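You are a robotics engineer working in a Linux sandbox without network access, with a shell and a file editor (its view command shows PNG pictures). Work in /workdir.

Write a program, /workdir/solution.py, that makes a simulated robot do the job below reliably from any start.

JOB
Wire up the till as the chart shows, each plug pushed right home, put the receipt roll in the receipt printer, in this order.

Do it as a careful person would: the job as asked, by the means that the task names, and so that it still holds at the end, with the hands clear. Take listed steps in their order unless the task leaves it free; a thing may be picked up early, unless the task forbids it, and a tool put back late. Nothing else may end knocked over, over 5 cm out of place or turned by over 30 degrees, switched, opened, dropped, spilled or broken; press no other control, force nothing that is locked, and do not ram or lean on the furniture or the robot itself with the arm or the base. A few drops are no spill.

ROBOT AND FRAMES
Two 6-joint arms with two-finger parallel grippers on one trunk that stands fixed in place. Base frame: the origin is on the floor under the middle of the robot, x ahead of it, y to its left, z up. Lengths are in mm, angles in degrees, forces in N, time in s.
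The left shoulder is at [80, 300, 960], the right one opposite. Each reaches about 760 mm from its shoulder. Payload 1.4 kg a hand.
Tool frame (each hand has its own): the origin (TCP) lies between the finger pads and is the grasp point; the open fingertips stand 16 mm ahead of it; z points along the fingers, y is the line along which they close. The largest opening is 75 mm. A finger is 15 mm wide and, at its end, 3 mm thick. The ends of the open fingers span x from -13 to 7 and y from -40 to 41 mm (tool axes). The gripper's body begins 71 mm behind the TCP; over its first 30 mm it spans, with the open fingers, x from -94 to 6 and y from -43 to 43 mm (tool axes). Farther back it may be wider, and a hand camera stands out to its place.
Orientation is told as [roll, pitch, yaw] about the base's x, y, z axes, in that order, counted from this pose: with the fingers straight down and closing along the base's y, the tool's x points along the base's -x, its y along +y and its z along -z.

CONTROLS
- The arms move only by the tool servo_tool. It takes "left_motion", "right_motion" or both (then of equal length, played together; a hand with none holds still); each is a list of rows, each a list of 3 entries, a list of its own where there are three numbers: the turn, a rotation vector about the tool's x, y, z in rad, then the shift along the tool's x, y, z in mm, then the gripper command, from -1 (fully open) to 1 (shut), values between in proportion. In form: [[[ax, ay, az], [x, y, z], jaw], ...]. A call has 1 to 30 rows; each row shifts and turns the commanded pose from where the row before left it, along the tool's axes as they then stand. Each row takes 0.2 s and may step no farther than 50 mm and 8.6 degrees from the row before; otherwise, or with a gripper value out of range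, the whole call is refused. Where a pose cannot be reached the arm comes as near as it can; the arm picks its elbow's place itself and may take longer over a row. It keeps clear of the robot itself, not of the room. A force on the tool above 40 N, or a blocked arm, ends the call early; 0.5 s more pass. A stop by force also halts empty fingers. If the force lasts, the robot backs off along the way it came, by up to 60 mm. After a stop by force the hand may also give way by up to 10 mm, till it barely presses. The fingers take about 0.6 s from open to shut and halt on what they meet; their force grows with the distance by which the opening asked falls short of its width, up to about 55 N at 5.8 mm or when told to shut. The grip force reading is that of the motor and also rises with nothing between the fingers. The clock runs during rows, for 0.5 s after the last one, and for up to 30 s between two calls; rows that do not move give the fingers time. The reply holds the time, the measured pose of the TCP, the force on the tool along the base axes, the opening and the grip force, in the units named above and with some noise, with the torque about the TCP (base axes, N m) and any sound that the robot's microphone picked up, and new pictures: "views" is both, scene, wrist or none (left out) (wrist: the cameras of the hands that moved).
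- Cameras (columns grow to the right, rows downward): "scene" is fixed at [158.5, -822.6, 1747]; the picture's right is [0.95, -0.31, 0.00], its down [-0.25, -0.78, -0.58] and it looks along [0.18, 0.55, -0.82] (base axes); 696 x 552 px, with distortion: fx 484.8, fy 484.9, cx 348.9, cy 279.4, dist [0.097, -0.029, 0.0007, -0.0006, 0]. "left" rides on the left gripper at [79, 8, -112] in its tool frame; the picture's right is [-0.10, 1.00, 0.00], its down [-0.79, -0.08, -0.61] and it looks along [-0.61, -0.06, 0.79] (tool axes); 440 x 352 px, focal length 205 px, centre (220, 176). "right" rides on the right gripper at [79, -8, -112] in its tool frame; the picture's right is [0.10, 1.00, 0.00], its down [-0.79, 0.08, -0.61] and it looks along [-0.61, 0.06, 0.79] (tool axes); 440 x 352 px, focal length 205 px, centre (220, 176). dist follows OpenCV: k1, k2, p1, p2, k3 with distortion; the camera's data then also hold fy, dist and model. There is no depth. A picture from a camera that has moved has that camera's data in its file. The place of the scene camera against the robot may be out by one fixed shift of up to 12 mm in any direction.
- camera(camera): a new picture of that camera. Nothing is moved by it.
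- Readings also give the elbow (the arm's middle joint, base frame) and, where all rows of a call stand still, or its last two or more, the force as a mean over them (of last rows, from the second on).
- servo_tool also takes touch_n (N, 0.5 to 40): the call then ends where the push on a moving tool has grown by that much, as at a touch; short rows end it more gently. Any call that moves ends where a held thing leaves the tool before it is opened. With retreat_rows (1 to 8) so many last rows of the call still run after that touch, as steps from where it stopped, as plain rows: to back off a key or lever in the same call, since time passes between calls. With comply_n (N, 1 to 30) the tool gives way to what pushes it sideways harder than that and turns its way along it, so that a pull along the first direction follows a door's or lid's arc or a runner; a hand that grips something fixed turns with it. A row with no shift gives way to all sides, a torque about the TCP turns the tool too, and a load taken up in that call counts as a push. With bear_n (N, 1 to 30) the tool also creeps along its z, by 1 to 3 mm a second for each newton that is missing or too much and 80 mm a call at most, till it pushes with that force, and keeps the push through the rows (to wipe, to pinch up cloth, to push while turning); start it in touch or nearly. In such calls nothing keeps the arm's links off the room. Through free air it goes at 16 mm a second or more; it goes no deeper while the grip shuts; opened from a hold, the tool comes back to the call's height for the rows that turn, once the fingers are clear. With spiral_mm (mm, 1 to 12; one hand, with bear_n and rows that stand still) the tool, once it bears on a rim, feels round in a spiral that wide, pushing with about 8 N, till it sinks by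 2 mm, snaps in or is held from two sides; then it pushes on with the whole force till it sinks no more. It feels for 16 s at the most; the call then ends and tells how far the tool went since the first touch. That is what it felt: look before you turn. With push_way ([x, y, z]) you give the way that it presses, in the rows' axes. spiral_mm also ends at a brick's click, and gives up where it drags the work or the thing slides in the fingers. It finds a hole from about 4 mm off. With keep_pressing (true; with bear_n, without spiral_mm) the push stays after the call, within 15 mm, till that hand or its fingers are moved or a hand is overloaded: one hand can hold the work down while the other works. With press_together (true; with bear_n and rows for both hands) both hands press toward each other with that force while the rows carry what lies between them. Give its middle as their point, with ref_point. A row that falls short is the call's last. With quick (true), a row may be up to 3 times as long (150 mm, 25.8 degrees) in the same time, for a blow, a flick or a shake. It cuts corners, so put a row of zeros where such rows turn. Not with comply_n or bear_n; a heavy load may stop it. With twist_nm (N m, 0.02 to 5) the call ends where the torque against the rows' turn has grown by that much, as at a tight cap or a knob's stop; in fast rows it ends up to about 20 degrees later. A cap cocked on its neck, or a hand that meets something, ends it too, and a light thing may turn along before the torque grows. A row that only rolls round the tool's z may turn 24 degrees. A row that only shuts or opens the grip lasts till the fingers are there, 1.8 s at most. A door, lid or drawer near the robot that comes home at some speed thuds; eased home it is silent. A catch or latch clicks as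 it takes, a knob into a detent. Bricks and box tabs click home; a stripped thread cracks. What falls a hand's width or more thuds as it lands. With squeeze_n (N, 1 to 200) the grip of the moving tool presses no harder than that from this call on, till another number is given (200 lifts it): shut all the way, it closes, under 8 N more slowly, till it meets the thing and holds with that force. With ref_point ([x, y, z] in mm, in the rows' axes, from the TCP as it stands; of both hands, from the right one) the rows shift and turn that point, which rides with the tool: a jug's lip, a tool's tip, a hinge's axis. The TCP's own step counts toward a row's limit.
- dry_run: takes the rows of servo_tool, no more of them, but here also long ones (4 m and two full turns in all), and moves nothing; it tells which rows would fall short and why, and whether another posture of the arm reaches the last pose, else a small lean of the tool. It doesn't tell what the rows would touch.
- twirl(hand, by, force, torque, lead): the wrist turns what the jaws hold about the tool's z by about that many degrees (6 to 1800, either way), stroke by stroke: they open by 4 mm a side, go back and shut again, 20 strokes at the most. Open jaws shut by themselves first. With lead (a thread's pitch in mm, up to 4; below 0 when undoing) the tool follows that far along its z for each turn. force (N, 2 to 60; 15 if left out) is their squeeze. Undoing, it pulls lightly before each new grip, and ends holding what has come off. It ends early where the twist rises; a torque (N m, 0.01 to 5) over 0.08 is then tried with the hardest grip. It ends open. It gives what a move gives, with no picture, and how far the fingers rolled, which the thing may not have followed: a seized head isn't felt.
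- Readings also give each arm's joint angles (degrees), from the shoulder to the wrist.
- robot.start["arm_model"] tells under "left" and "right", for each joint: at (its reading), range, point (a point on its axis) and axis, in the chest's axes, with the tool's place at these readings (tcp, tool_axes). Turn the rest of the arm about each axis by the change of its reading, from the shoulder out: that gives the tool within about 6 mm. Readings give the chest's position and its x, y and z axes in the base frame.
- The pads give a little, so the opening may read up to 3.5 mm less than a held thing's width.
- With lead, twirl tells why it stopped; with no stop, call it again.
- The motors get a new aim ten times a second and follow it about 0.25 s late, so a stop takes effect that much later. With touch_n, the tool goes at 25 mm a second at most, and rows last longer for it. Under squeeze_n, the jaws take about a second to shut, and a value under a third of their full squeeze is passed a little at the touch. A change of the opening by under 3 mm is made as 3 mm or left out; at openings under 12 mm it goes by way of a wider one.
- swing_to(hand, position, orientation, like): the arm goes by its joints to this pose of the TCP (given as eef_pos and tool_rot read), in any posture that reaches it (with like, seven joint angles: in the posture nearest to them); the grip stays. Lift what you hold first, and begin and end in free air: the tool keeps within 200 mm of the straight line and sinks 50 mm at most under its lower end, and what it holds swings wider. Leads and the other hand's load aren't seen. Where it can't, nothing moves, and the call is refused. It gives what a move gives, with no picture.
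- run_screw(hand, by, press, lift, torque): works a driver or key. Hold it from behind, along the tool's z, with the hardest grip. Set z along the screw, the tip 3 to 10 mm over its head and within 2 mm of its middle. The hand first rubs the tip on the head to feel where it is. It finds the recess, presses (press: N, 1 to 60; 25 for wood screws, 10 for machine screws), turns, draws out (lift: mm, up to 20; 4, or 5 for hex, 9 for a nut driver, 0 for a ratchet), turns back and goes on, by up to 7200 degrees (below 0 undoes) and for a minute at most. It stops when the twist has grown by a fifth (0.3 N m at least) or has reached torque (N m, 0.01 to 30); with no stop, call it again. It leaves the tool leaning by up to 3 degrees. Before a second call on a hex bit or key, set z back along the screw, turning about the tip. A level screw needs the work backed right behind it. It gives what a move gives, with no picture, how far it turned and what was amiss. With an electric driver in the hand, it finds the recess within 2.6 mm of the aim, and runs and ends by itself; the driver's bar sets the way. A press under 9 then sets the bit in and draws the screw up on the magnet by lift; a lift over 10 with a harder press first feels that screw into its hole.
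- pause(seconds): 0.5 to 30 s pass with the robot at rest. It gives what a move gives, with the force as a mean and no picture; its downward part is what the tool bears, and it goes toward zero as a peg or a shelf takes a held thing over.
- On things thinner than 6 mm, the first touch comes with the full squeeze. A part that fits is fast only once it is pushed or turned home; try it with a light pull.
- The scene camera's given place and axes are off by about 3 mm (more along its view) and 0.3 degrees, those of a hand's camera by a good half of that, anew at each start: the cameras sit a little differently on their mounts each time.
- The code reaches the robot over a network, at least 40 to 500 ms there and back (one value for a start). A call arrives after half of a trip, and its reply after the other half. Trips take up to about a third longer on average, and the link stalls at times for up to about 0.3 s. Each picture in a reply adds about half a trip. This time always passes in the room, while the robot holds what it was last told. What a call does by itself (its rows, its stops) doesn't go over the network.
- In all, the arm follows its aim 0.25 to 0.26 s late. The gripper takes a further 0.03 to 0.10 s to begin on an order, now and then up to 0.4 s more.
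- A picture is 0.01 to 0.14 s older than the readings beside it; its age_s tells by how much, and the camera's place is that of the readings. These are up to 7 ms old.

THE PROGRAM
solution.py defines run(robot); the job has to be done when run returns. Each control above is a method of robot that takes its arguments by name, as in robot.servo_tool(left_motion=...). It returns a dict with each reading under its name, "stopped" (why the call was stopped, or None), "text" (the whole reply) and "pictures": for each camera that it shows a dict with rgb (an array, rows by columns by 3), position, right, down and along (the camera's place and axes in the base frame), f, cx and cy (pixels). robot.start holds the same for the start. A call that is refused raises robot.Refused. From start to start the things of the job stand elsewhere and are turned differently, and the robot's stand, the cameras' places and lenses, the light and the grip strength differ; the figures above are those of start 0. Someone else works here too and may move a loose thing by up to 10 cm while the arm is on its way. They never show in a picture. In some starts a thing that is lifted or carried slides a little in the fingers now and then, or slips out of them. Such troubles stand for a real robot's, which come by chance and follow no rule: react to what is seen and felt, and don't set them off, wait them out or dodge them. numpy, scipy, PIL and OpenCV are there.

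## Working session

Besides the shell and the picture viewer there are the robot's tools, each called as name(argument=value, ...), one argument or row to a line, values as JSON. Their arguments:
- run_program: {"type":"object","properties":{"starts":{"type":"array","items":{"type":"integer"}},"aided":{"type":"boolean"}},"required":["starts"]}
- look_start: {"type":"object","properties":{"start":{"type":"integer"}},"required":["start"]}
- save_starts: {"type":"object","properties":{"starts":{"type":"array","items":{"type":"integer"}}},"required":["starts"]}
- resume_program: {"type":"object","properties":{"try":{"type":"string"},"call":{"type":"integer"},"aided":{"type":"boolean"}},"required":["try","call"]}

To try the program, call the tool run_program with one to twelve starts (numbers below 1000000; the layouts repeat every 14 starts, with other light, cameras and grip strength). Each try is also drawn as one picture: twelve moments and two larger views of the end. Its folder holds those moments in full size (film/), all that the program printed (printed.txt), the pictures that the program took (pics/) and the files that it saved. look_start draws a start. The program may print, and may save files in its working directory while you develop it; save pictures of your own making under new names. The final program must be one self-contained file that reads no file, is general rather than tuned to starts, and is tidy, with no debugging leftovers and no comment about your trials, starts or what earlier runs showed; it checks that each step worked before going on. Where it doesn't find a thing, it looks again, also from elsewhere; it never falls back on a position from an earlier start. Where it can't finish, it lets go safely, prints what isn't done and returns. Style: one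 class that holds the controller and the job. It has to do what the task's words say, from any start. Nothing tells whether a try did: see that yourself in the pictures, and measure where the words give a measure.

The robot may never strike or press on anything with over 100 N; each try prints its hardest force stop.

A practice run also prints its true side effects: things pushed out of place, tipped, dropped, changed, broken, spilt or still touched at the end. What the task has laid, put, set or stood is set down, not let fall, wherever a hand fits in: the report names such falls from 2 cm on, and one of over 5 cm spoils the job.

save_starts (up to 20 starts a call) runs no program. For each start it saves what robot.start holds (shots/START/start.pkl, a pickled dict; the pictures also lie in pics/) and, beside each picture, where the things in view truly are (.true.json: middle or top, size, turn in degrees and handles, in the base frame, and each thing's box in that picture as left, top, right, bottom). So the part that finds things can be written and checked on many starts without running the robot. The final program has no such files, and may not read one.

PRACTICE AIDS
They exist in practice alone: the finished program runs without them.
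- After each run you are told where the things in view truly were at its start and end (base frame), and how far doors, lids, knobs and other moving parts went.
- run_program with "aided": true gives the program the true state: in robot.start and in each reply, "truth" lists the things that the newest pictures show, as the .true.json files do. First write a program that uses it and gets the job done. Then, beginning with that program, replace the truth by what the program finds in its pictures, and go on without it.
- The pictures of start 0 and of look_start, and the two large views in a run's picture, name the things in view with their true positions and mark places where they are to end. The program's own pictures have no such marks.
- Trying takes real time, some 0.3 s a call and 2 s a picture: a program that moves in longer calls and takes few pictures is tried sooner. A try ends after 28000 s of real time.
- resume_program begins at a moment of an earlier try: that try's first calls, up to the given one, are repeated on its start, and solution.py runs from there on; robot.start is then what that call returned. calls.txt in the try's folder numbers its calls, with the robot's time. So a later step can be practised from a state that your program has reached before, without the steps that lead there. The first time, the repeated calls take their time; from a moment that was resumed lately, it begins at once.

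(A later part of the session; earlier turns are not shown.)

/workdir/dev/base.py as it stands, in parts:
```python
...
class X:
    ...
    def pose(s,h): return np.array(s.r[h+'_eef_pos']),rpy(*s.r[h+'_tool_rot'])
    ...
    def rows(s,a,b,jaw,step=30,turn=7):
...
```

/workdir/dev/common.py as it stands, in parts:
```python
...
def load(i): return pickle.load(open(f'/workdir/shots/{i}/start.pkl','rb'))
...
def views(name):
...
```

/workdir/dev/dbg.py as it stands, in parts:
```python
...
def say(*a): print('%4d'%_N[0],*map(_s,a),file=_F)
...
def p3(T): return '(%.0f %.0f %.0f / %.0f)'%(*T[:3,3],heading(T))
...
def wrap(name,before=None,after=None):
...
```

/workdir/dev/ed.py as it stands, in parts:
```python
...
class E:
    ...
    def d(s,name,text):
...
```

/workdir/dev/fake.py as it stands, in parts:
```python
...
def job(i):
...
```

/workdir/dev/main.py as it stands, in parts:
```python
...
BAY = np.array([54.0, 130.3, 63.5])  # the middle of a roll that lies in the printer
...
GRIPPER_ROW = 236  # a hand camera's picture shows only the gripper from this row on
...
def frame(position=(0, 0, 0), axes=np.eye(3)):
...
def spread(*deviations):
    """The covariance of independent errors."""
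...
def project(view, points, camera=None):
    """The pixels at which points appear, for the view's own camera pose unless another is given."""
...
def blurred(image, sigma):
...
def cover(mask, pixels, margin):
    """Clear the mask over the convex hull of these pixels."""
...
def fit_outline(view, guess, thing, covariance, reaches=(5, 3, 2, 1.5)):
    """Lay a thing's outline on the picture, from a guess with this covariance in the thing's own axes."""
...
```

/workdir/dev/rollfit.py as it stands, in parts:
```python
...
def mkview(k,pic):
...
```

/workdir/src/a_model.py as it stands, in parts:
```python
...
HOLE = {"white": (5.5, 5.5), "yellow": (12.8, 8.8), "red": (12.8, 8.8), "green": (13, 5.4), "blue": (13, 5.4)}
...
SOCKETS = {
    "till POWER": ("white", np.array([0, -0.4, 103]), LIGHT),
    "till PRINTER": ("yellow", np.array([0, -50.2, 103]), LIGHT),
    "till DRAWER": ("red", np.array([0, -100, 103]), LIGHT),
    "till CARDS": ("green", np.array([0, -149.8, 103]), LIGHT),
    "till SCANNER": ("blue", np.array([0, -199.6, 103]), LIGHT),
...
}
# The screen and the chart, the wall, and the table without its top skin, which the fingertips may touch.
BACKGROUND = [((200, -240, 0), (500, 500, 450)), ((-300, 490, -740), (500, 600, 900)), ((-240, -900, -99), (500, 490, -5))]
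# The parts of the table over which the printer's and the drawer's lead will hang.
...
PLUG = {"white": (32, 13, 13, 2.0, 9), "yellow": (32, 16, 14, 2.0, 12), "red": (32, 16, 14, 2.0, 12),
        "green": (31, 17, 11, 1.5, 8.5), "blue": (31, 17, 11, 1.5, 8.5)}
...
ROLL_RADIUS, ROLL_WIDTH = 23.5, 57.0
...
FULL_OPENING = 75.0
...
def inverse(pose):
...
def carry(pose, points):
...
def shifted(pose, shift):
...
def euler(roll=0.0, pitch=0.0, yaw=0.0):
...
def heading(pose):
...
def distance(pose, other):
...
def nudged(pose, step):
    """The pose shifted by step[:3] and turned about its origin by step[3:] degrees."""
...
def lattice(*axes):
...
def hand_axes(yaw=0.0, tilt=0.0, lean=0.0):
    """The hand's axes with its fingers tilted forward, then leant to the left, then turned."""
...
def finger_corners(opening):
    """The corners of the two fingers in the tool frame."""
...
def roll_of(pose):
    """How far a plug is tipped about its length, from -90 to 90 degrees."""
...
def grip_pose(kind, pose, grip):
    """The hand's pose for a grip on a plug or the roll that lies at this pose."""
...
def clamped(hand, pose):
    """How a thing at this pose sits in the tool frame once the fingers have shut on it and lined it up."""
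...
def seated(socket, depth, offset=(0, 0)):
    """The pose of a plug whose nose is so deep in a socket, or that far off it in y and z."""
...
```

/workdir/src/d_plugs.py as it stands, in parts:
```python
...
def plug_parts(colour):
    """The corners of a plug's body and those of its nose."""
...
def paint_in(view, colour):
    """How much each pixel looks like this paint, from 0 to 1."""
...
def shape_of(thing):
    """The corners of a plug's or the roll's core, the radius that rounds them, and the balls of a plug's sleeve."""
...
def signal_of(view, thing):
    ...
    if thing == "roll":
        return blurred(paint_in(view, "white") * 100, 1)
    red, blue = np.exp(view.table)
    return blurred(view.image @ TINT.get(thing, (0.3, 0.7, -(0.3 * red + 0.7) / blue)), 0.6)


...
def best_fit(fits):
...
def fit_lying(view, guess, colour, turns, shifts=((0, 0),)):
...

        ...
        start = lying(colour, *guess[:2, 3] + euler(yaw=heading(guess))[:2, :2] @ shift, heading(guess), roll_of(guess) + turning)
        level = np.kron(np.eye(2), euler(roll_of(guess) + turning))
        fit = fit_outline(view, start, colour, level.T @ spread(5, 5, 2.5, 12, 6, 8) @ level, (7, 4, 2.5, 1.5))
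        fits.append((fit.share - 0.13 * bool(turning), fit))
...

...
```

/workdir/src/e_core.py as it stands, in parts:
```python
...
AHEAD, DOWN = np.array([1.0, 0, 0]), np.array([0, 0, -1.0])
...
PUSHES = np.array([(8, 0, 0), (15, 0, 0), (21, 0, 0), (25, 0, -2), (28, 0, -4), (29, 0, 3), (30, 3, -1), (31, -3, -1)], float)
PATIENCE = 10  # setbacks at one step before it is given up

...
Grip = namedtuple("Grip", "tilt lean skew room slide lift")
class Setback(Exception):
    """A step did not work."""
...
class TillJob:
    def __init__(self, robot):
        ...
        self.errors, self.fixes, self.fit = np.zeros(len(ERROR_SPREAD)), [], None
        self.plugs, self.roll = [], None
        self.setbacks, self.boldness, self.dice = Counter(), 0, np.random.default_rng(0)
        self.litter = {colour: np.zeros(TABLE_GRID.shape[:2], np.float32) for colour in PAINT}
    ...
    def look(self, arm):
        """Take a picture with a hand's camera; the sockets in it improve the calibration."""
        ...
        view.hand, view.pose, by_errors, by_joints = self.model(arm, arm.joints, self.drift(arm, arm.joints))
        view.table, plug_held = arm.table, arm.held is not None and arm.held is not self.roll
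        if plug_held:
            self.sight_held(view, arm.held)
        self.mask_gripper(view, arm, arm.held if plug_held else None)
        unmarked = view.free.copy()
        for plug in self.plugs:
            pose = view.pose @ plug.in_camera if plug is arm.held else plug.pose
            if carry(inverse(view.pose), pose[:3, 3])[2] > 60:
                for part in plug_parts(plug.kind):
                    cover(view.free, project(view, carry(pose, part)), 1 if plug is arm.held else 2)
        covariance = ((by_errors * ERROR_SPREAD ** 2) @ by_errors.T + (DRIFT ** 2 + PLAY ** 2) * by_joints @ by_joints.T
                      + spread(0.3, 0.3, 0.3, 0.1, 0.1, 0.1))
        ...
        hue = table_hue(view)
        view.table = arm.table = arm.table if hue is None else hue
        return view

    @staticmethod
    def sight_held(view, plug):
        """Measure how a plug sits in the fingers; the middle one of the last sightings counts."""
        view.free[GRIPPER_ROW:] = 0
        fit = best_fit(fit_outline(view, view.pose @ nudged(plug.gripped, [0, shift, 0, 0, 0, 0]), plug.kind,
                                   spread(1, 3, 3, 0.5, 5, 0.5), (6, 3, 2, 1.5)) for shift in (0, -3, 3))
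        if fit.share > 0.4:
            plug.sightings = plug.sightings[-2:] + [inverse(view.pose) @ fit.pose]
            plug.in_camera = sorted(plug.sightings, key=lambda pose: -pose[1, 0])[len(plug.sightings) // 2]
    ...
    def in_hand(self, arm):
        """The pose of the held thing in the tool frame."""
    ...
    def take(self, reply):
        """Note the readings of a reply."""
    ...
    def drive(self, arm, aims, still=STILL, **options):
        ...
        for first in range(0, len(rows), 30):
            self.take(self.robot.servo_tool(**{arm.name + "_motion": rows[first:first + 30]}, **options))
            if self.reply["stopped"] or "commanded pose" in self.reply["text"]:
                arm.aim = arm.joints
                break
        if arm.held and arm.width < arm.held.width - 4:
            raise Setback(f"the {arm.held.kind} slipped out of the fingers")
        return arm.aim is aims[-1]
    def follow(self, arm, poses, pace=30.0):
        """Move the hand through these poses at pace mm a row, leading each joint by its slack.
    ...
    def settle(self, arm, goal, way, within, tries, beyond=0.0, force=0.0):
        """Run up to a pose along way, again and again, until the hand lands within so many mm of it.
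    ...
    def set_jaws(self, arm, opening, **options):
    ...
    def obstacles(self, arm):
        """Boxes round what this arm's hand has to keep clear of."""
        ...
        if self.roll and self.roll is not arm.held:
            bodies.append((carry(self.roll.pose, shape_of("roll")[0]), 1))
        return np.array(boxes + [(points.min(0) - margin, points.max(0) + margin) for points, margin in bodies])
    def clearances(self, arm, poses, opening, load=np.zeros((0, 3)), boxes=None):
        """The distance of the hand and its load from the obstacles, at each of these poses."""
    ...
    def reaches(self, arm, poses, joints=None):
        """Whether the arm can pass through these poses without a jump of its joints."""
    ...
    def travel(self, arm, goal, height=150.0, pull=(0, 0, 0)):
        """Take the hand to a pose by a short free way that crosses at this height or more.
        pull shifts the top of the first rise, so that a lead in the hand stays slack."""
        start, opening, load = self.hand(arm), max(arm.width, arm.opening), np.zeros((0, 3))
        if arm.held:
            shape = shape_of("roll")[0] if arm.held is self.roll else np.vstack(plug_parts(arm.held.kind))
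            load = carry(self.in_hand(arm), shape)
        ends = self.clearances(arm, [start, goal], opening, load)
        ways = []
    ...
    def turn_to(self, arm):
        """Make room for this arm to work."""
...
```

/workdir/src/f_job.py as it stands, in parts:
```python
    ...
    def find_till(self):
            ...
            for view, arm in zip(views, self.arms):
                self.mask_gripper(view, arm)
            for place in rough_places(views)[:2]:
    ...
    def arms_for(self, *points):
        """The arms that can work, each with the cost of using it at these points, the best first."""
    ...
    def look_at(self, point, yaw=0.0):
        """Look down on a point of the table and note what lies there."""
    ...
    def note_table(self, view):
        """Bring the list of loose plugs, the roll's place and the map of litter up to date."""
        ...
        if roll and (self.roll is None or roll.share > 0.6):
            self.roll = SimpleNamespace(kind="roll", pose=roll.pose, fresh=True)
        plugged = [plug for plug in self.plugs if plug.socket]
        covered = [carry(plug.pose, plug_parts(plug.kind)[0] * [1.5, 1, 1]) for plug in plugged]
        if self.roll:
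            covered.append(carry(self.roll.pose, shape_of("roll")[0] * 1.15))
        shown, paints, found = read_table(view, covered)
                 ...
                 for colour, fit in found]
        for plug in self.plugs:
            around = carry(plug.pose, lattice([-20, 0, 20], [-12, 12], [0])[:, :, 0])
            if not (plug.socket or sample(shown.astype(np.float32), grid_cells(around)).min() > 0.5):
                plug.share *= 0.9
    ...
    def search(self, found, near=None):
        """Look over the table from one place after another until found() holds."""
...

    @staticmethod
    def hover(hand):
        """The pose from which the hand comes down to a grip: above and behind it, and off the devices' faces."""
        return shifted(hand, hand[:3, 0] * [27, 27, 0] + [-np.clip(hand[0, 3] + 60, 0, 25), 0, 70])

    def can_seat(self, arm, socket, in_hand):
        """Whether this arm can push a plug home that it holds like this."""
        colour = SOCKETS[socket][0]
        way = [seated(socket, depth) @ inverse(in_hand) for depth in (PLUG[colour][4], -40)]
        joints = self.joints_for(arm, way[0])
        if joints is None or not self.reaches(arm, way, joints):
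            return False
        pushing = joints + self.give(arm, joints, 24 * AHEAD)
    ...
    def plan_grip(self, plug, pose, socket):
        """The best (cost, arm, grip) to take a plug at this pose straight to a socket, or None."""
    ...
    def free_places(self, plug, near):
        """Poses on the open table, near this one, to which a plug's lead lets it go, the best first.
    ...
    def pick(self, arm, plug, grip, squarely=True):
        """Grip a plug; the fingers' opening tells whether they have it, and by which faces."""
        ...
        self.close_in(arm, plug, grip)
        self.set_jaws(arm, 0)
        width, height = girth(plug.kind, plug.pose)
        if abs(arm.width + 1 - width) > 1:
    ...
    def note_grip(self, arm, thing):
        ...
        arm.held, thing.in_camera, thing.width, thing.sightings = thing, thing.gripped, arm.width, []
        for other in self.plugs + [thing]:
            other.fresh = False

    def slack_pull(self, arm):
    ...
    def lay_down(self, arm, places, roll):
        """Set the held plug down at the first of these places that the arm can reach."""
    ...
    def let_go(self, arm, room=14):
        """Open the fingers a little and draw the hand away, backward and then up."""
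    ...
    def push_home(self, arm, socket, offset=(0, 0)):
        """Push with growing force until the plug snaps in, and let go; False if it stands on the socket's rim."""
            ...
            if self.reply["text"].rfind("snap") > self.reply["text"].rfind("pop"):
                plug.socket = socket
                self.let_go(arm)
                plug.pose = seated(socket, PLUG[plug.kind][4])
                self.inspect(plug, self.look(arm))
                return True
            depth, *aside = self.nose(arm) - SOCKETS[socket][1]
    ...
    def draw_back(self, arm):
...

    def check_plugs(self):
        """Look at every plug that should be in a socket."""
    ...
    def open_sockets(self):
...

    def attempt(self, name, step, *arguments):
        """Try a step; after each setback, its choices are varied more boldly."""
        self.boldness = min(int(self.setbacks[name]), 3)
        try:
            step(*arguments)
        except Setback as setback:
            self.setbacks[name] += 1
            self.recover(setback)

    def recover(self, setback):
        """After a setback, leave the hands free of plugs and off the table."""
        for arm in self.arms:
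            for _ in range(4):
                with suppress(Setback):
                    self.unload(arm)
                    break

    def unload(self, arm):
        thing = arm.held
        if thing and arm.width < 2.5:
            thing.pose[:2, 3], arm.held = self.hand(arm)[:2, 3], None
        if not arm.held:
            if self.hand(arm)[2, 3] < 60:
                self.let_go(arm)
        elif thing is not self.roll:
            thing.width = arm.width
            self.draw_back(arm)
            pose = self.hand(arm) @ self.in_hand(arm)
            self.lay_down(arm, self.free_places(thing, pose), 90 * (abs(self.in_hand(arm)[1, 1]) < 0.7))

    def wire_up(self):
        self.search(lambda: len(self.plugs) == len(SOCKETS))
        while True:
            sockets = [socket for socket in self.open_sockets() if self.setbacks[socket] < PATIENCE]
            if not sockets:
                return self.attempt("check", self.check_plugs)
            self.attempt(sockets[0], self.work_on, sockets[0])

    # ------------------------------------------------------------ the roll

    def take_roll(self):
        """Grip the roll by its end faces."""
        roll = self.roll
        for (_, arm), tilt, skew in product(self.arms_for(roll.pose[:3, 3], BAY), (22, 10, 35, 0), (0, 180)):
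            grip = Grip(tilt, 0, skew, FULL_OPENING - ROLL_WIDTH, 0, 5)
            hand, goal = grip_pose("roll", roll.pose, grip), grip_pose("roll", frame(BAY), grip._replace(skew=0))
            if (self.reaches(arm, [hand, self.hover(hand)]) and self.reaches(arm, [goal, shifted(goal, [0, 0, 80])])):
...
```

```bash
cd /workdir; cat dev/t3.py; cat dev/rollfit.py | head -12; tail -22 runs/014_start8/dbg.txt | cut -c1-200; tail -12 runs/014_start7/dbg.txt | cut -c1-200
```

```text
from t1 import *
def tplugs(i,things=None):
    T=inverse(true_station(i)); out=[]
    for t in things or truth(i%14):
        if t['name'].endswith('plug'):
            c=t['name'].split()[0]; p=T@frame(t['centre'],euler(yaw=t['yaw']+90))@frame((-(PLUG[c][4]-12)/2,0,0)); out.append((c,p))
    return out
if __name__=='__main__':
  ims=[]; RR=[]; st=[]; tt=0
  for i in range(34):
    s=load(i); T=true_station(i); tp=tplugs(i)
    for h in('left','right'):
        v=hview(s,h); v.pose=inverse(T)@v.pose; track(v,np.diag([8]*3+[3]*3)**2); t=time.time()
        v.table=table_hue(v)
        if v.table is None: continue
        X=read_table(v); shown=X.shown; F=X.plugs; RR.append((round(X.roll[0],2),*X.roll[1][:3,3].round(),round((heading(X.roll[1])+90)%180-90),round(X.roll[1][2,1]),i)) if X.roll else print(i,h,'no roll') if h=='left' else 0; tt+=time.time()-t; im=v.image.astype(np.uint8).copy(); bad=[]; hit=set()
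        for sh,c,p in F:
            d,k=min((np.linalg.norm((p-q)[:2,3]),k) for k,(cc,q) in enumerate(tp) if cc==c); e=difference(p,tp[k][1])
            if d>35 or abs(e[5])>12: bad.append(('false',c,round(sh,2),p[:2,3].round(),e[[0,1,5]].round()))
            else: st.append(sh)
            hit.add(k); u=project(v,carry(p,np.array([[0,0,0],[30,0,0.]]))).astype(int); cv2.arrowedLine(im,tuple(u[0]),tuple(u[1]),(255,0,255),1)
        for k,(c,q) in enumerate(tp):
            if k not in hit and sample(shown.astype(np.float32),grid_cells(carry(q,lattice([-35,0,35],[-22,0,22],[0])[:,:,0]))).min()>.9: bad.append(('miss',c,q[:2,3].round()))
        if bad: print(i,h,*bad); ims.append(im[:236])
  print(len(st),np.percentile(st,[5,25,50]),tt/68); save('z',grid(ims[:12],3))
  print(np.array(RR))
import sys,re; sys.path.insert(0,'/workdir/dev')
from main import *
from common import *
def mkview(k,pic):
    v=make_view(pic); v.pose=k['pose']; v.table=k['table']; v.free[GRIPPER_ROW:]=0
    for f in finger_corners(k['width']): cover(v.free,project(v,f,k['nominal']),5)
    return v
def lie(kind,x,y,yaw,roll):
    R=euler(roll,0,yaw); return frame((x,y,-carry(frame(axes=R),shape_of(kind)[0])[:,2].min()+PLUG[kind][3]),R)
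def fitr(v,g,c,roll,loose):
    t=np.kron(np.eye(2),euler(roll)); C=t.T@(spread(5,5,2.5,12,6,8) if loose else spread(5,5,2.5,2,2,8))@t
    return best_fit(fit_outline(v,lie(c,*carry(g,(*s,0))[:2],heading(g),roll),c,C,(7,4,2.5,1.5)) for s in ((0,0),(6,0),(-6,0)))
 460   look r marks 7 [-73.4 -99.3 188.6 0.1 -25.1 -0.2] corr [-0.7 0.2 -0.6]
 460   out till DRAWER -1.17 0.97
 462   look r marks 8 [-72.2 -148.5 187.1 -0.2 -25.0 -0.2] corr [-0.8 0.9 -0.3]
 462   out till CARDS -0.61 1.00
 464   look r marks 7 [-73.3 -160.5 125.3 0.2 -25.2 0.0] corr [0.1 0.8 0.7]
 464   out cash drawer 0.83 0.97
 466   look r marks 8 [-73.0 -200.2 185.4 0.1 -25.0 -0.7] corr [-0.4 -0.4 -0.2]
 466   out till SCANNER -0.30 1.00
 468   look r marks 7 [-76.1 -303.4 125.5 0.3 -25.0 -0.5] corr [0.0 0.3 0.7]
 468   out card reader -0.60 1.00
 470   look r marks 4 [-78.1 -414.4 125.5 0.1 -25.1 -0.5] corr [-0.1 -0.7 0.1]
 470   out scanner 0.29 0.93
 473   look l marks 2 [-107.4 321.5 165.5 -0.2 -0.8 0.1] corr [0.4 -0.3 0.1]
 473   table roll (-44 324 30 / -1)
 475   look l marks 0 [-85.7 322.3 113.8 -0.5 -21.8 -1.0] corr [-0.0 -0.0 -0.1]
 478   look l marks 1 [-46.1 324.4 81.0 -0.3 -22.4 0.6] corr [0.6 -0.3 0.7]
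 482   look l marks 2 [51.3 127.8 128.4 -0.1 -22.2 -0.2] corr [-0.5 -0.1 0.4] held 0.00 [6.0 -0.1 -10.2 -0.0 -25.0 -0.0]
 485   look l marks 1 [52.3 129.3 119.9 0.0 -21.4 -0.0] corr [-0.3 0.5 -0.2] held 0.00 [6.0 -0.1 -10.3 -0.0 -25.0 -0.0]
 488   look l marks 1 [61.8 129.6 75.7 -0.5 -24.6 0.5] corr [1.3 1.4 1.8] held 0.00 [6.0 -0.1 -10.2 -0.0 -25.0 -0.0]
 489 !! ["left hand out of reach, approached as far as the arm can: row 1 (row 1: the arm can't take that pose from this posture; short by 0.0 mm and 4.0 degrees)"]
 491   look l marks 2 [40.9 129.2 117.0 -0.8 -26.2 0.3] corr [-0.5 0.0 -2.0]
 492 END 1271.70 real 714 cpu 49 {'blue': 1, 'till POWER': 1}
 460   look r marks 7 [-75.5 -158.8 124.1 -0.3 -24.6 0.0] corr [0.1 0.3 0.3]
 460   out cash drawer -0.66 0.97
 462   look r marks 7 [-78.0 -304.6 123.8 -0.5 -24.7 -0.0] corr [-0.4 -0.3 0.0]
 462   out card reader -0.83 1.00
 464   look r marks 4 [-76.6 -414.7 126.5 -0.4 -24.9 -0.4] corr [-0.4 0.3 0.3]
 464   out scanner 0.93 1.00
 467   look l marks 0 [-108.4 330.9 165.8 0.2 -0.6 0.5] corr [0.1 0.0 0.0]
 467   table b(-103 -483 11 / 11)0.9? y(-60 -36 7 / -4)S0.2? roll (-45 329 28 / 0)
 469   look l marks 1 [-79.9 334.5 110.7 0.4 -35.5 0.9] corr [0.1 -1.5 0.6]
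 474   look l marks 1 [-42.7 327.6 78.1 0.2 -35.1 1.3] corr [0.1 -0.2 0.3]
 476 SETBACK roll : there is no free way [57.1, 49.7]
 477 END 1334.80 real 671 cpu 76 {'blue': 1, 'till PRINTER': 11.0, 'scanner': 0.5, 'till SCANNER': 10, 'roll': 1}
```

```bash
cd /workdir; cat dev/show.py; cd dev; python show.py 014_start8 475,482,488,491 1; python - <<'E'
import json,glob
for t in json.load(open(glob.glob('/workdir/shots/0/pics/*scene*.true.json')[0])) if 1 else 0:
    print(t if isinstance(t,str) else {k:v for k,v in t.items() if k in('name','centre','size')})
E
```

```text
import sys; sys.path.insert(0,'/workdir/dev')
from common import *
run=sys.argv[1]; ns=[int(a) for a in sys.argv[2].split(',')]
z=float(sys.argv[3]) if len(sys.argv)>3 else 1
box=tuple(int(a) for a in sys.argv[4].split(',')) if len(sys.argv)>4 else (0,0,440,352)
V=views(run); ks=sorted(V)
ims=[]
for n in ns:
    k=min(ks,key=lambda a:abs(a-n)); ims.append(crop(V[k][1]['rgb'],box,z,1.2,k))
save('show',grid(ims,max(1,int(1400//ims[0].shape[1]))if len(ims)>1 else 1))
time_s
things
```

View /workdir/pics/show.png

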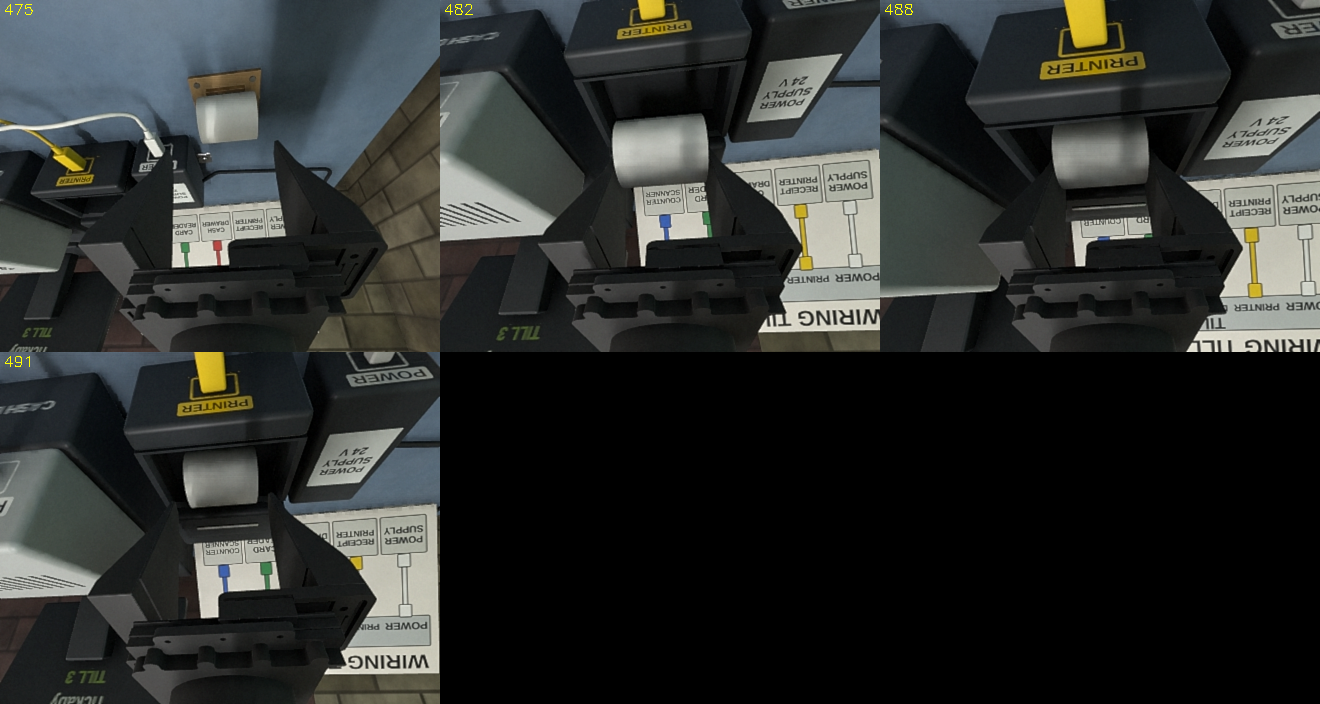

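```bash
cd /workdir/dev; cat > t5.py <<'E'
import sys; sys.path.insert(0,'/workdir/dev')
from main import *
from common import *
from rollfit import mkview
np.set_printoptions(precision=1,suppress=True)
V=views('014_start8')
for n in (482,485,488,491):
    k,pic=V[n]; v=mkview(k,pic)
    g=frame(BAY) if n==491 else k['pose']@k['held'][1]
    for C in (spread(5,5,5,.5,.5,6),):
        f=fit_outline(v,g,'roll',C,(9,5,3,2)); print(n,round(f.share,2),g[:3,3],f.pose[:3,3],np.sqrt(np.diag(f.covariance)))
for n,px in((475,(205,157)),):
    k,pic=V[n]; v=mkview(k,pic)
    for p in((207,157),(198,157),(212,157)):
      r=v.pose[:3,:3]@np.r_[(np.array(p)-v.centre)/v.focal,1]
      print([v.pose[:3,3]+r*(z-v.pose[2,3])/r[2] for z in (20,30,40)])
E
python t5.py 2>&1 | tail; python - <<'E'
import json,glob
for t in json.load(open(glob.glob('/workdir/shots/0/pics/*scene*.true.json')[0]))['things']:
    if 'plug' not in t['name']: print({k:v for k,v in t.items() if k in('name','centre','size','top')})
E
```

```text
482 0.44 [ 52.4 127.7 116.5] [ 43.7 126.2 124.3] [0.3 0.2 0.3 0.5 0.5 0.5]
485 0.44 [ 53.3 129.2 108. ] [ 50.9 129.2 109. ] [0.3 0.2 0.4 0.4 0.5 0.5]
488 0.36 [ 63.5 129.5  63.9] [ 85.1 121.   52.2] [0.8 0.4 0.7 0.5 0.5 0.8]
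491 0.59 [ 54.  130.3  63.5] [ 60.1 128.6  66.9] [0.5 0.3 0.3 0.5 0.5 0.9]
[array([ 30.9, 292.5,  20. ]), array([ 17.3, 294.8,  30. ]), array([  3.6, 297.1,  40. ])]
[array([ 29., 280.,  20.]), array([ 15.5, 283.1,  30. ]), array([  1.9, 286.1,  40. ])]
[array([ 32. , 299.4,  20. ]), array([ 18.3, 301.3,  30. ]), array([  4.6, 303.2,  40. ])]
{'name': 'white lead', 'centre': [470.0, 142.0, 744.0]}
{'name': 'yellow lead', 'centre': [490.0, 69.0, 745.0]}
{'name': 'red lead', 'centre': [463.0, -346.0, 743.0]}
{'name': 'green lead', 'centre': [369.0, -476.0, 743.0]}
{'name': 'blue lead', 'centre': [521.0, -382.0, 743.0]}
{'name': 'receipt roll', 'centre': [500.0, 225.0, 769.0], 'size': [47.0, 47.0, 57.0]}
```

```bash
cd /workdir/dev; cat > t5.py <<'E'
import sys; sys.path.insert(0,'/workdir/dev')
import main
from main import *
from common import *
from rollfit import mkview
np.set_printoptions(precision=1,suppress=True)
old=main.signal_of
def s2(v,t): return blurred(v.image.min(2),0.8)
def s3(v,t): return blurred(np.minimum(v.image[...,0],v.image[...,2])-0.0,0.8)
def s4(v,t): 
    m=v.image.min(2); return blurred(m-0.7*np.median(m[:GRIPPER_ROW]),0.8)
for run,ns in(('014_start8',(473,475,478,482,485,488,491)),('014_start7',(467,469,474))):
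  V=views(run)
  for n in ns:
    k,pic=V[n]; v=mkview(k,pic)
    g=frame(BAY) if n==491 else k['pose']@k['held'][1] if k['held'] else frame((-45.8,325.3,29))
    o=[]
    for s in (old,s2,s4):
        main.signal_of=s
        f=fit_outline(v,g,'roll',spread(5,5,5,.5,.5,6),(9,5,3,2)); o+=[round(f.share,2),f.pose[:3,3]-g[:3,3]]
    print(n,*o)
E
python t5.py 2>&1 | tail -12
```

```text
473 0.61 [-3.8  0.4  8.5] 0.59 [-1.1  0.4  2.8] 0.59 [-1.1  0.4  2.8]
475 0.99 [-0.8  1.7  1.7] 0.99 [-2.3  1.6  1.9] 1.0 [-2.3  1.6  1.8]
478 0.77 [-1.2 -0.1  2.9] 0.95 [-1.2 -0.1  2.2] 0.96 [-1.2 -0.1  2.2]
482 0.44 [-8.7 -1.4  7.8] 0.45 [-0.8  0.1 -0.5] 0.45 [-0.8  0.1 -0.5]
485 0.44 [-2.3  0.   0.9] 0.47 [-1.1  0.1 -0.4] 0.62 [-1.7  0.1  0.4]
488 0.36 [ 21.6  -8.5 -11.7] 0.61 [-2.  -0.1  0.9] 0.63 [-2.  -0.   0.9]
491 0.59 [ 6.1 -1.7  3.4] 0.64 [ 7.3 -1.4  2.8] 0.76 [-2.9  1.2  9.4]
467 0.58 [-4.4 -0.6  5.2] 0.56 [-2.8 -0.6  1.5] 0.57 [-2.8 -0.6  1.5]
469 0.72 [ 4.6 -0.   1.5] 0.79 [-1.1 -0.   1.9] 0.83 [-1.1  0.   2. ]
474 0.52 [1.3 0.1 3.6] 0.72 [-0.8 -0.2  1. ] 0.74 [-0.8 -0.2  1. ]
```

```bash
cd /workdir/dev && python - <<'E'
from ed import E
import re
with E('src/a_model.py') as e:
    e.r('''# The screen and the chart, the wall, and the table without its top skin, which the fingertips may touch.
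BACKGROUND = [((200, -240, 0), (500, 500, 450)), ((-300, 490, -740), (500, 600, 900)), ((-240, -900, -99), (500, 490, -5))]''',
'''# The screen and the chart, the power supply's switch, the wall, and the table less a skin that fingertips may touch.
BACKGROUND = [((200, -240, 0), (500, 500, 450)), ((5, 270, 15), (40, 303, 45)),
              ((-300, 490, -740), (500, 600, 900)), ((-240, -900, -99), (500, 490, -5))]''')
with E('src/d_plugs.py') as e:
    e.d('plug_parts','''
def parts_of(kind):
    """The corners of a thing's body and, for a plug, those of its nose."""
    if kind == "roll":
        return [shape_of(kind)[0]]
    length, width, height, _, nose = PLUG[kind]
    corners = lattice(*[[-0.5, 0.5]] * 3).reshape(-1, 3)
    return [corners * [length, width, height], corners * [nose, *HOLE[kind]] + [(length + nose) / 2, 0, 0]]
''')
    e.r('''        return blurred(paint_in(view, "white") * 100, 1)
''','''        palest = view.image.min(2)
        return blurred(palest - 0.7 * np.median(palest[:GRIPPER_ROW]), 0.8)
''')
    e.r('''        level = np.kron(np.eye(2), euler(roll_of(guess) + turning))
''','''        if guess[2, 3] > 25:
            start[2, 3] = guess[2, 3]
        level = np.kron(np.eye(2), euler(roll_of(guess) + turning))
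''')
with E('src/e_core.py') as e:
    e.r('''        self.plugs, self.roll = [], None
''','''        self.plugs, self.roll, self.roll_loaded = [], None, False
''')
    e.r('''        view.table, plug_held = arm.table, arm.held is not None and arm.held is not self.roll
        if plug_held:
            self.sight_held(view, arm.held)
        self.mask_gripper(view, arm, arm.held if plug_held else None)
        unmarked = view.free.copy()
        for plug in self.plugs:
            pose = view.pose @ plug.in_camera if plug is arm.held else plug.pose
            if carry(inverse(view.pose), pose[:3, 3])[2] > 60:
                for part in plug_parts(plug.kind):
                    cover(view.free, project(view, carry(pose, part)), 1 if plug is arm.held else 2)
''','''        view.table = arm.table
        if arm.held:
            self.sight_held(view, arm.held)
        self.mask_gripper(view, arm)
        unmarked = view.free.copy()
        for thing in filter(None, self.plugs + [self.roll]):
            pose = view.pose @ thing.in_camera if thing is arm.held else thing.pose
            if carry(inverse(view.pose), pose[:3, 3])[2] > 60:
                for part in parts_of(thing.kind):
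                    cover(view.free, project(view, carry(pose, part)), 1 if thing is arm.held else 2)
''')
    e.d('sight_held','''
    @staticmethod
    def sight_held(view, thing):
        """Measure how a thing sits in the fingers; the middle one of the last sightings counts."""
        view.free[GRIPPER_ROW:] = 0
        loose = spread(4, 2, 4, 0.5, 0.5, 0.5) if thing.kind == "roll" else spread(1, 3, 3, 0.5, 5, 0.5)
        fit = best_fit(fit_outline(view, view.pose @ nudged(thing.gripped, [0, shift, 0, 0, 0, 0]), thing.kind,
                                   loose, (6, 3, 2, 1.5)) for shift in (0, -3, 3))
        if fit.share > 0.4:
            thing.sightings = thing.sightings[-2:] + [inverse(view.pose) @ fit.pose]
            thing.in_camera = sorted(thing.sightings, key=lambda pose: -pose[1, 0])[len(thing.sightings) // 2]
''')
    e.d('mask_gripper','''
    @staticmethod
    def mask_gripper(view, arm):
        """Mask the fingers; a thing between them tells more closely where they are."""
        view.free[GRIPPER_ROW:] = 0
        middle, margin = ((arm.mount @ arm.held.in_camera)[1, 3], 2) if arm.held else (0, 5)
        for finger in finger_corners(arm.width):
            cover(view.free, project(view, finger + [0, middle, 0], arm.mount), margin)
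''')
    e.r('''        start, opening, load = self.hand(arm), max(arm.width, arm.opening), np.zeros((0, 3))
        if arm.held:
            shape = shape_of("roll")[0] if arm.held is self.roll else np.vstack(plug_parts(arm.held.kind))
            load = carry(self.in_hand(arm), shape)
''','''        start, opening = self.hand(arm), max(arm.width, arm.opening)
        load = carry(self.in_hand(arm), np.vstack(parts_of(arm.held.kind))) if arm.held else np.zeros((0, 3))
''')
    e.r('carry(self.roll.pose, shape_of("roll")[0])','carry(self.roll.pose, parts_of("roll")[0])')
    e.r('''            self.take(self.robot.servo_tool(**{arm.name + "_motion": rows[first:first + 30]}, **options))
''','''            try:
                self.take(self.robot.servo_tool(**{arm.name + "_motion": rows[first:first + 30]}, **options))
            except self.robot.Refused as refusal:
                arm.aim = arm.joints
                raise Setback(f"a move was refused ({refusal})") from refusal
''')
with E('src/f_job.py') as e:
    e.s=e.s.replace('plug_parts(','parts_of(')
    e.r('shape_of("roll")[0] * 1.15','parts_of("roll")[0] * 1.15')
    e.r('SimpleNamespace(kind="roll", pose=roll.pose, fresh=True)','SimpleNamespace(kind="roll", pose=roll.pose)')
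    e.d('review','''
    def review(self, plug):
        """Look at a plug again that may have moved; True if that was needed."""
        if plug.fresh:
            return False
        plug.fresh = True
        self.look_at(plug.pose[:3, 3])
        return True
''')
    e.r('''        self.set_jaws(arm, 0)
''','''        self.set_jaws(arm, 0, squeeze_n=200)
''')
    e.r('''        for other in self.plugs + [thing]:
            other.fresh = False
''','''        for plug in self.plugs:
            plug.fresh = False
''')
    e.r('''                plug.socket = socket
                self.let_go(arm)
                plug.pose = seated(socket, PLUG[plug.kind][4])
                self.inspect(plug, self.look(arm))
''','''                plug.socket = socket
                self.let_go(arm)
                plug.pose = seated(socket, PLUG[plug.kind][4])
                self.in_doubt |= self.inspect(plug, self.look(arm)) > HOME_WITHIN
''')
    e.d('check_plugs','''
    def stands_out(self, plug):
        """How far a plug stands out of its socket; if it seems to, it is looked at from other sides too."""
        outs = []
        for (_, arm), yaw in product(self.arms_for(plug.pose[:3, 3]), (0, 25, -25, 45)):
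            pose = frame(plug.pose[:3, 3] + euler(yaw=yaw) @ [-60, 0, 0] + [0, 0, 85], hand_axes(yaw, 25))
            if self.clearances(arm, [pose], 50)[0] > 12 and self.reaches(arm, [pose]):
                self.turn_to(arm)
                arm.opening = 50
                self.travel(arm, pose, 160)
                outs.append(self.inspect(plug, self.look(arm)))
                if outs[-1] < HOME_WITHIN or len(outs) == 3:
                    break
        return min(outs, default=0)

    def check_plugs(self):
        """Look at every plug that should be home; push in one that stands out, and forget one that is gone."""
        for plug in sorted((plug for plug in self.plugs if plug.socket), key=lambda plug: -plug.pose[1, 3]):
            out, socket = self.stands_out(plug), plug.socket
            if out == np.inf:
                self.plugs = [other for other in self.plugs if other is not plug]
            elif out > HOME_WITHIN:
                plug.socket, plug.pose = None, shifted(plug.pose, -out * AHEAD)
                plan = self.plan_grip(plug, plug.pose, socket)
                if plan:
                    self.pick(plan[1], plug, plan[2])
                if not (plan and self.push_home(plan[1], socket)):
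                    raise Setback(f"the plug in the {socket} socket is not right home")
        self.in_doubt = False
''')
    e.d('attempt','''
    def attempt(self, name, step, *arguments):
        """Try a step; after each setback, its choices are varied more boldly."""
        self.boldness = min(int(self.setbacks[name]), 3)
        try:
            step(*arguments)
        except (Setback, np.linalg.LinAlgError) as setback:
            self.setbacks[name] += 1
            self.recover(setback)
''')
    e.d('recover','''
    def recover(self, setback):
        """After a setback, leave the hands empty and off the table."""
        print(f"Setback: {setback}.")
        for arm in self.arms:
            for _ in range(4):
                with suppress(Setback):
                    self.unload(arm)
                    break
''')
    e.d('unload','''
    def unload(self, arm):
        """Set down what is still in a hand."""
        thing = arm.held
        if thing and arm.width < 2.5:
            thing.pose, arm.held = shifted(thing.pose, (self.hand(arm) - thing.pose)[:3, 3] * [1, 1, 0]), None
            self.roll = None if thing is self.roll else self.roll
        if not arm.held:
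            if self.hand(arm)[2, 3] < 60:
                self.let_go(arm)
            return
        thing.width = arm.width
        if thing is self.roll:
            self.set_roll_down(arm, thing.pose)
        else:
            self.draw_back(arm)
            places = self.free_places(thing, self.hand(arm) @ self.in_hand(arm))
            self.lay_down(arm, places, 90 * (abs(self.in_hand(arm)[1, 1]) < 0.7))
''')
    e.d('wire_up','''
    def wire_up(self):
        """Serve the sockets one by one; the plugs are checked at the end, and when one may have come out."""
        checked = False
        while True:
            sockets = [socket for socket in self.open_sockets() if self.setbacks[socket] < PATIENCE]
            if (self.in_doubt or not (sockets or checked)) and self.setbacks["check"] < PATIENCE:
                self.in_doubt = checked = True
                self.attempt("check", self.check_plugs)
            elif sockets:
                checked = False
                self.setbacks[sockets[0]] += 0.1
                self.attempt(sockets[0], self.work_on, sockets[0])
            else:
                return
''')
    i=e.s.index('    def take_roll(self):')
    e.s=e.s[:i]+'''    def roll_landing(self, arm, in_hand, place):
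        """The hand's pose that lays the roll at a place, or None if the arm cannot do that."""
        for skew, tilt in product((0, 180), (22, 35, 10, 45, 0)):
            axes = hand_axes(heading(place) + skew, tilt)
            hand = frame(place[:3, 3] - axes @ in_hand[:3, 3], axes)
            if self.reaches(arm, [hand, shifted(hand, [0, 0, 80])]):
                return hand

    def plan_roll_grip(self):
        """The arm and the grip with which to take the roll by its end faces."""
        pose = self.roll.pose
        for (_, arm), skew, tilt in product(self.arms_for(pose[:3, 3], BAY), (0, 180), (22, 35, 10, 0)):
            grip = Grip(tilt, 0, skew, FULL_OPENING - ROLL_WIDTH, 0, 5)
            hand = grip_pose("roll", pose, grip)
            if (self.clearances(arm, [hand], FULL_OPENING, boxes=self.obstacles(arm)[:-1])[0] > 3
                    and self.reaches(arm, [hand, self.hover(hand)])
                    and self.roll_landing(arm, clamped(hand, pose), frame(BAY)) is not None):
                return arm, grip
        self.roll = None
        raise Setback("the roll lies out of reach")

    def take_roll(self):
        """Grip the roll, after a look that tells whether it is still there; gives the arm that has it."""
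        roll, (arm, grip) = self.roll, self.plan_roll_grip()
        self.turn_to(arm)
        arm.opening = FULL_OPENING
        self.travel(arm, self.hover(grip_pose("roll", roll.pose, grip)), 140)
        for height in (35, 0):
            view, self.roll = self.look(arm), None
            fit = fit_outline(view, roll.pose, "roll", spread(5, 5, 2, 0.5, 0.5, 6), (9, 5, 3, 2))
            if fit.share < 0.4 or distance(fit.pose, roll.pose) > 15:
                self.note_table(view)
                raise Setback("the roll is not where it was")
            self.roll, roll.pose = roll, fit.pose
            self.follow(arm, [shifted(grip_pose("roll", roll.pose, grip), [0, 0, height + 10])], 12)
            self.settle(arm, shifted(grip_pose("roll", roll.pose, grip), [0, 0, height]), DOWN, 3, 2)
        self.set_jaws(arm, 0, squeeze_n=25)
        if abs(arm.width - ROLL_WIDTH) > 5:
            self.roll = None
            raise Setback("the fingers missed the roll")
        self.note_grip(arm, roll)
        return arm

    def set_roll_down(self, arm, place):
        """Carry the held roll over a place, lower it until it lies there, and let go."""
        def landing(height):
            hand = self.roll_landing(arm, self.in_hand(arm), place)
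            if hand is None:
                raise Setback("the roll's place is out of reach")
            return shifted(hand, [0, 0, height])

        self.travel(arm, landing(55), 125)
        self.look(arm)
        self.settle(arm, landing(45), DOWN, 3, 3)
        self.look(arm)
        self.follow(arm, [landing(10)], 10)
        self.follow(arm, [landing(-4)], 4)
        self.let_go(arm, 10)

    def check_bay(self):
        """Look whether the roll lies in the printer."""
        for (_, arm), tilt in product(self.arms_for(BAY), (22, 35, 45)):
            pose = frame(BAY + [-15, 0, 75], hand_axes(0, tilt))
            if self.reaches(arm, [pose]):
                self.turn_to(arm)
                arm.opening = FULL_OPENING
                self.travel(arm, pose, 135)
                view = self.look(arm)
                fit = best_fit(fit_outline(view, frame(BAY + [x, 0, 0]), "roll", spread(5, 8, 2, 0.5, 0.5, 8), (9, 5, 3, 2))
                               for x in (0, -10, 10))
                if fit.share > 0.45 and (abs(fit.pose[:3, 3] - BAY) < [20, 30, 12]).all():
                    self.roll_loaded = True
                    return
        self.roll = None
        raise Setback("the roll is not in the printer")

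    def load_roll(self):
        if self.search(lambda: self.roll, BAY):
            self.set_roll_down(self.take_roll(), frame(BAY))
        self.check_bay()

    # ------------------------------------------------------------ the whole job

    def run(self):
        self.attempt("till", self.find_till)
        if any(arm.ready for arm in self.arms):
            self.attempt("search", self.search, lambda: len(self.plugs) == len(SOCKETS))
            self.wire_up()
            while not (self.open_sockets() or self.roll_loaded) and self.setbacks["roll"] < PATIENCE:
                self.attempt("roll", self.load_roll)
            if self.in_doubt:
                self.wire_up()
            for arm in self.arms * 2:
                self.attempt("park", self.park, arm)
        undone = [f"no plug is home in the {socket} socket" for socket in self.open_sockets()]
        undone += [] if self.roll_loaded else ["the roll is not in the printer"]
        print("Not done: " + "; ".join(undone) + "." if undone else "The till is wired up and the roll is in the printer.")


def run(robot):
    TillJob(robot).run()
'''
with E('src/e_core.py') as e:
    e.r('PATIENCE = 10','HOME_WITHIN = 3.5  # mm that a plug may seem to stand out when it is right home\nPATIENCE = 10')
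E
grep -n "plug_parts" ../src/*.py dbg.py fake.py; cd ..; ./build.sh none.py; cat >> dev/dbg.py <<'E'
wrap('check_bay',None,lambda s,r,x:say('BAY ok',_best[0]))
wrap('take_roll',lambda s:say('WORK roll',p3(s.roll.pose)),lambda s,r,x:say('  picked w',r.width))
E
./build.sh none.py; cd dev; cat > fr.py <<'E'
from fake import *
for i in range(14):
    j=job(i); j.plugs=[]
    try:
        arm,g=j.plan_roll_grip(); h=grip_pose('roll',j.roll.pose,g); arm.opening=75
        j.travel(arm,j.hover(h),140); j.follow(arm,[h]); arm.width=57; arm.opening=0; j.note_grip(arm,j.roll)
        L=j.roll_landing(arm,j.in_hand(arm),frame(BAY)); j.travel(arm,shifted(L,[0,0,55]),125)
        print(i,arm.name,g.tilt,g.skew,round(np.degrees(np.arcsin(L[0,2]))),[j.reaches(arm,[frame(BAY + [-15, 0, 75], hand_axes(0, t))]) for t in (22,35,45)])
    except Setback as e: print(i,e)
E
OMP_NUM_THREADS=1 python fr.py
```

```text
0 left 22 0 35 [False, True, True]
1 left 22 0 35 [True, True, True]
2 left 22 0 22 [True, True, True]
3 left 22 0 22 [True, True, True]
4 left 22 0 35 [False, True, True]
5 left 22 0 35 [True, True, True]
6 left 22 0 22 [True, True, True]
7 left 22 0 35 [True, True, True]
8 left 22 0 22 [True, True, True]
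9 left 22 0 22 [True, True, True]
10 left 22 0 35 [False, True, True]
11 left 22 0 22 [True, True, True]
12 left 22 0 22 [True, True, True]
13 left 22 0 22 [True, True, True]
```

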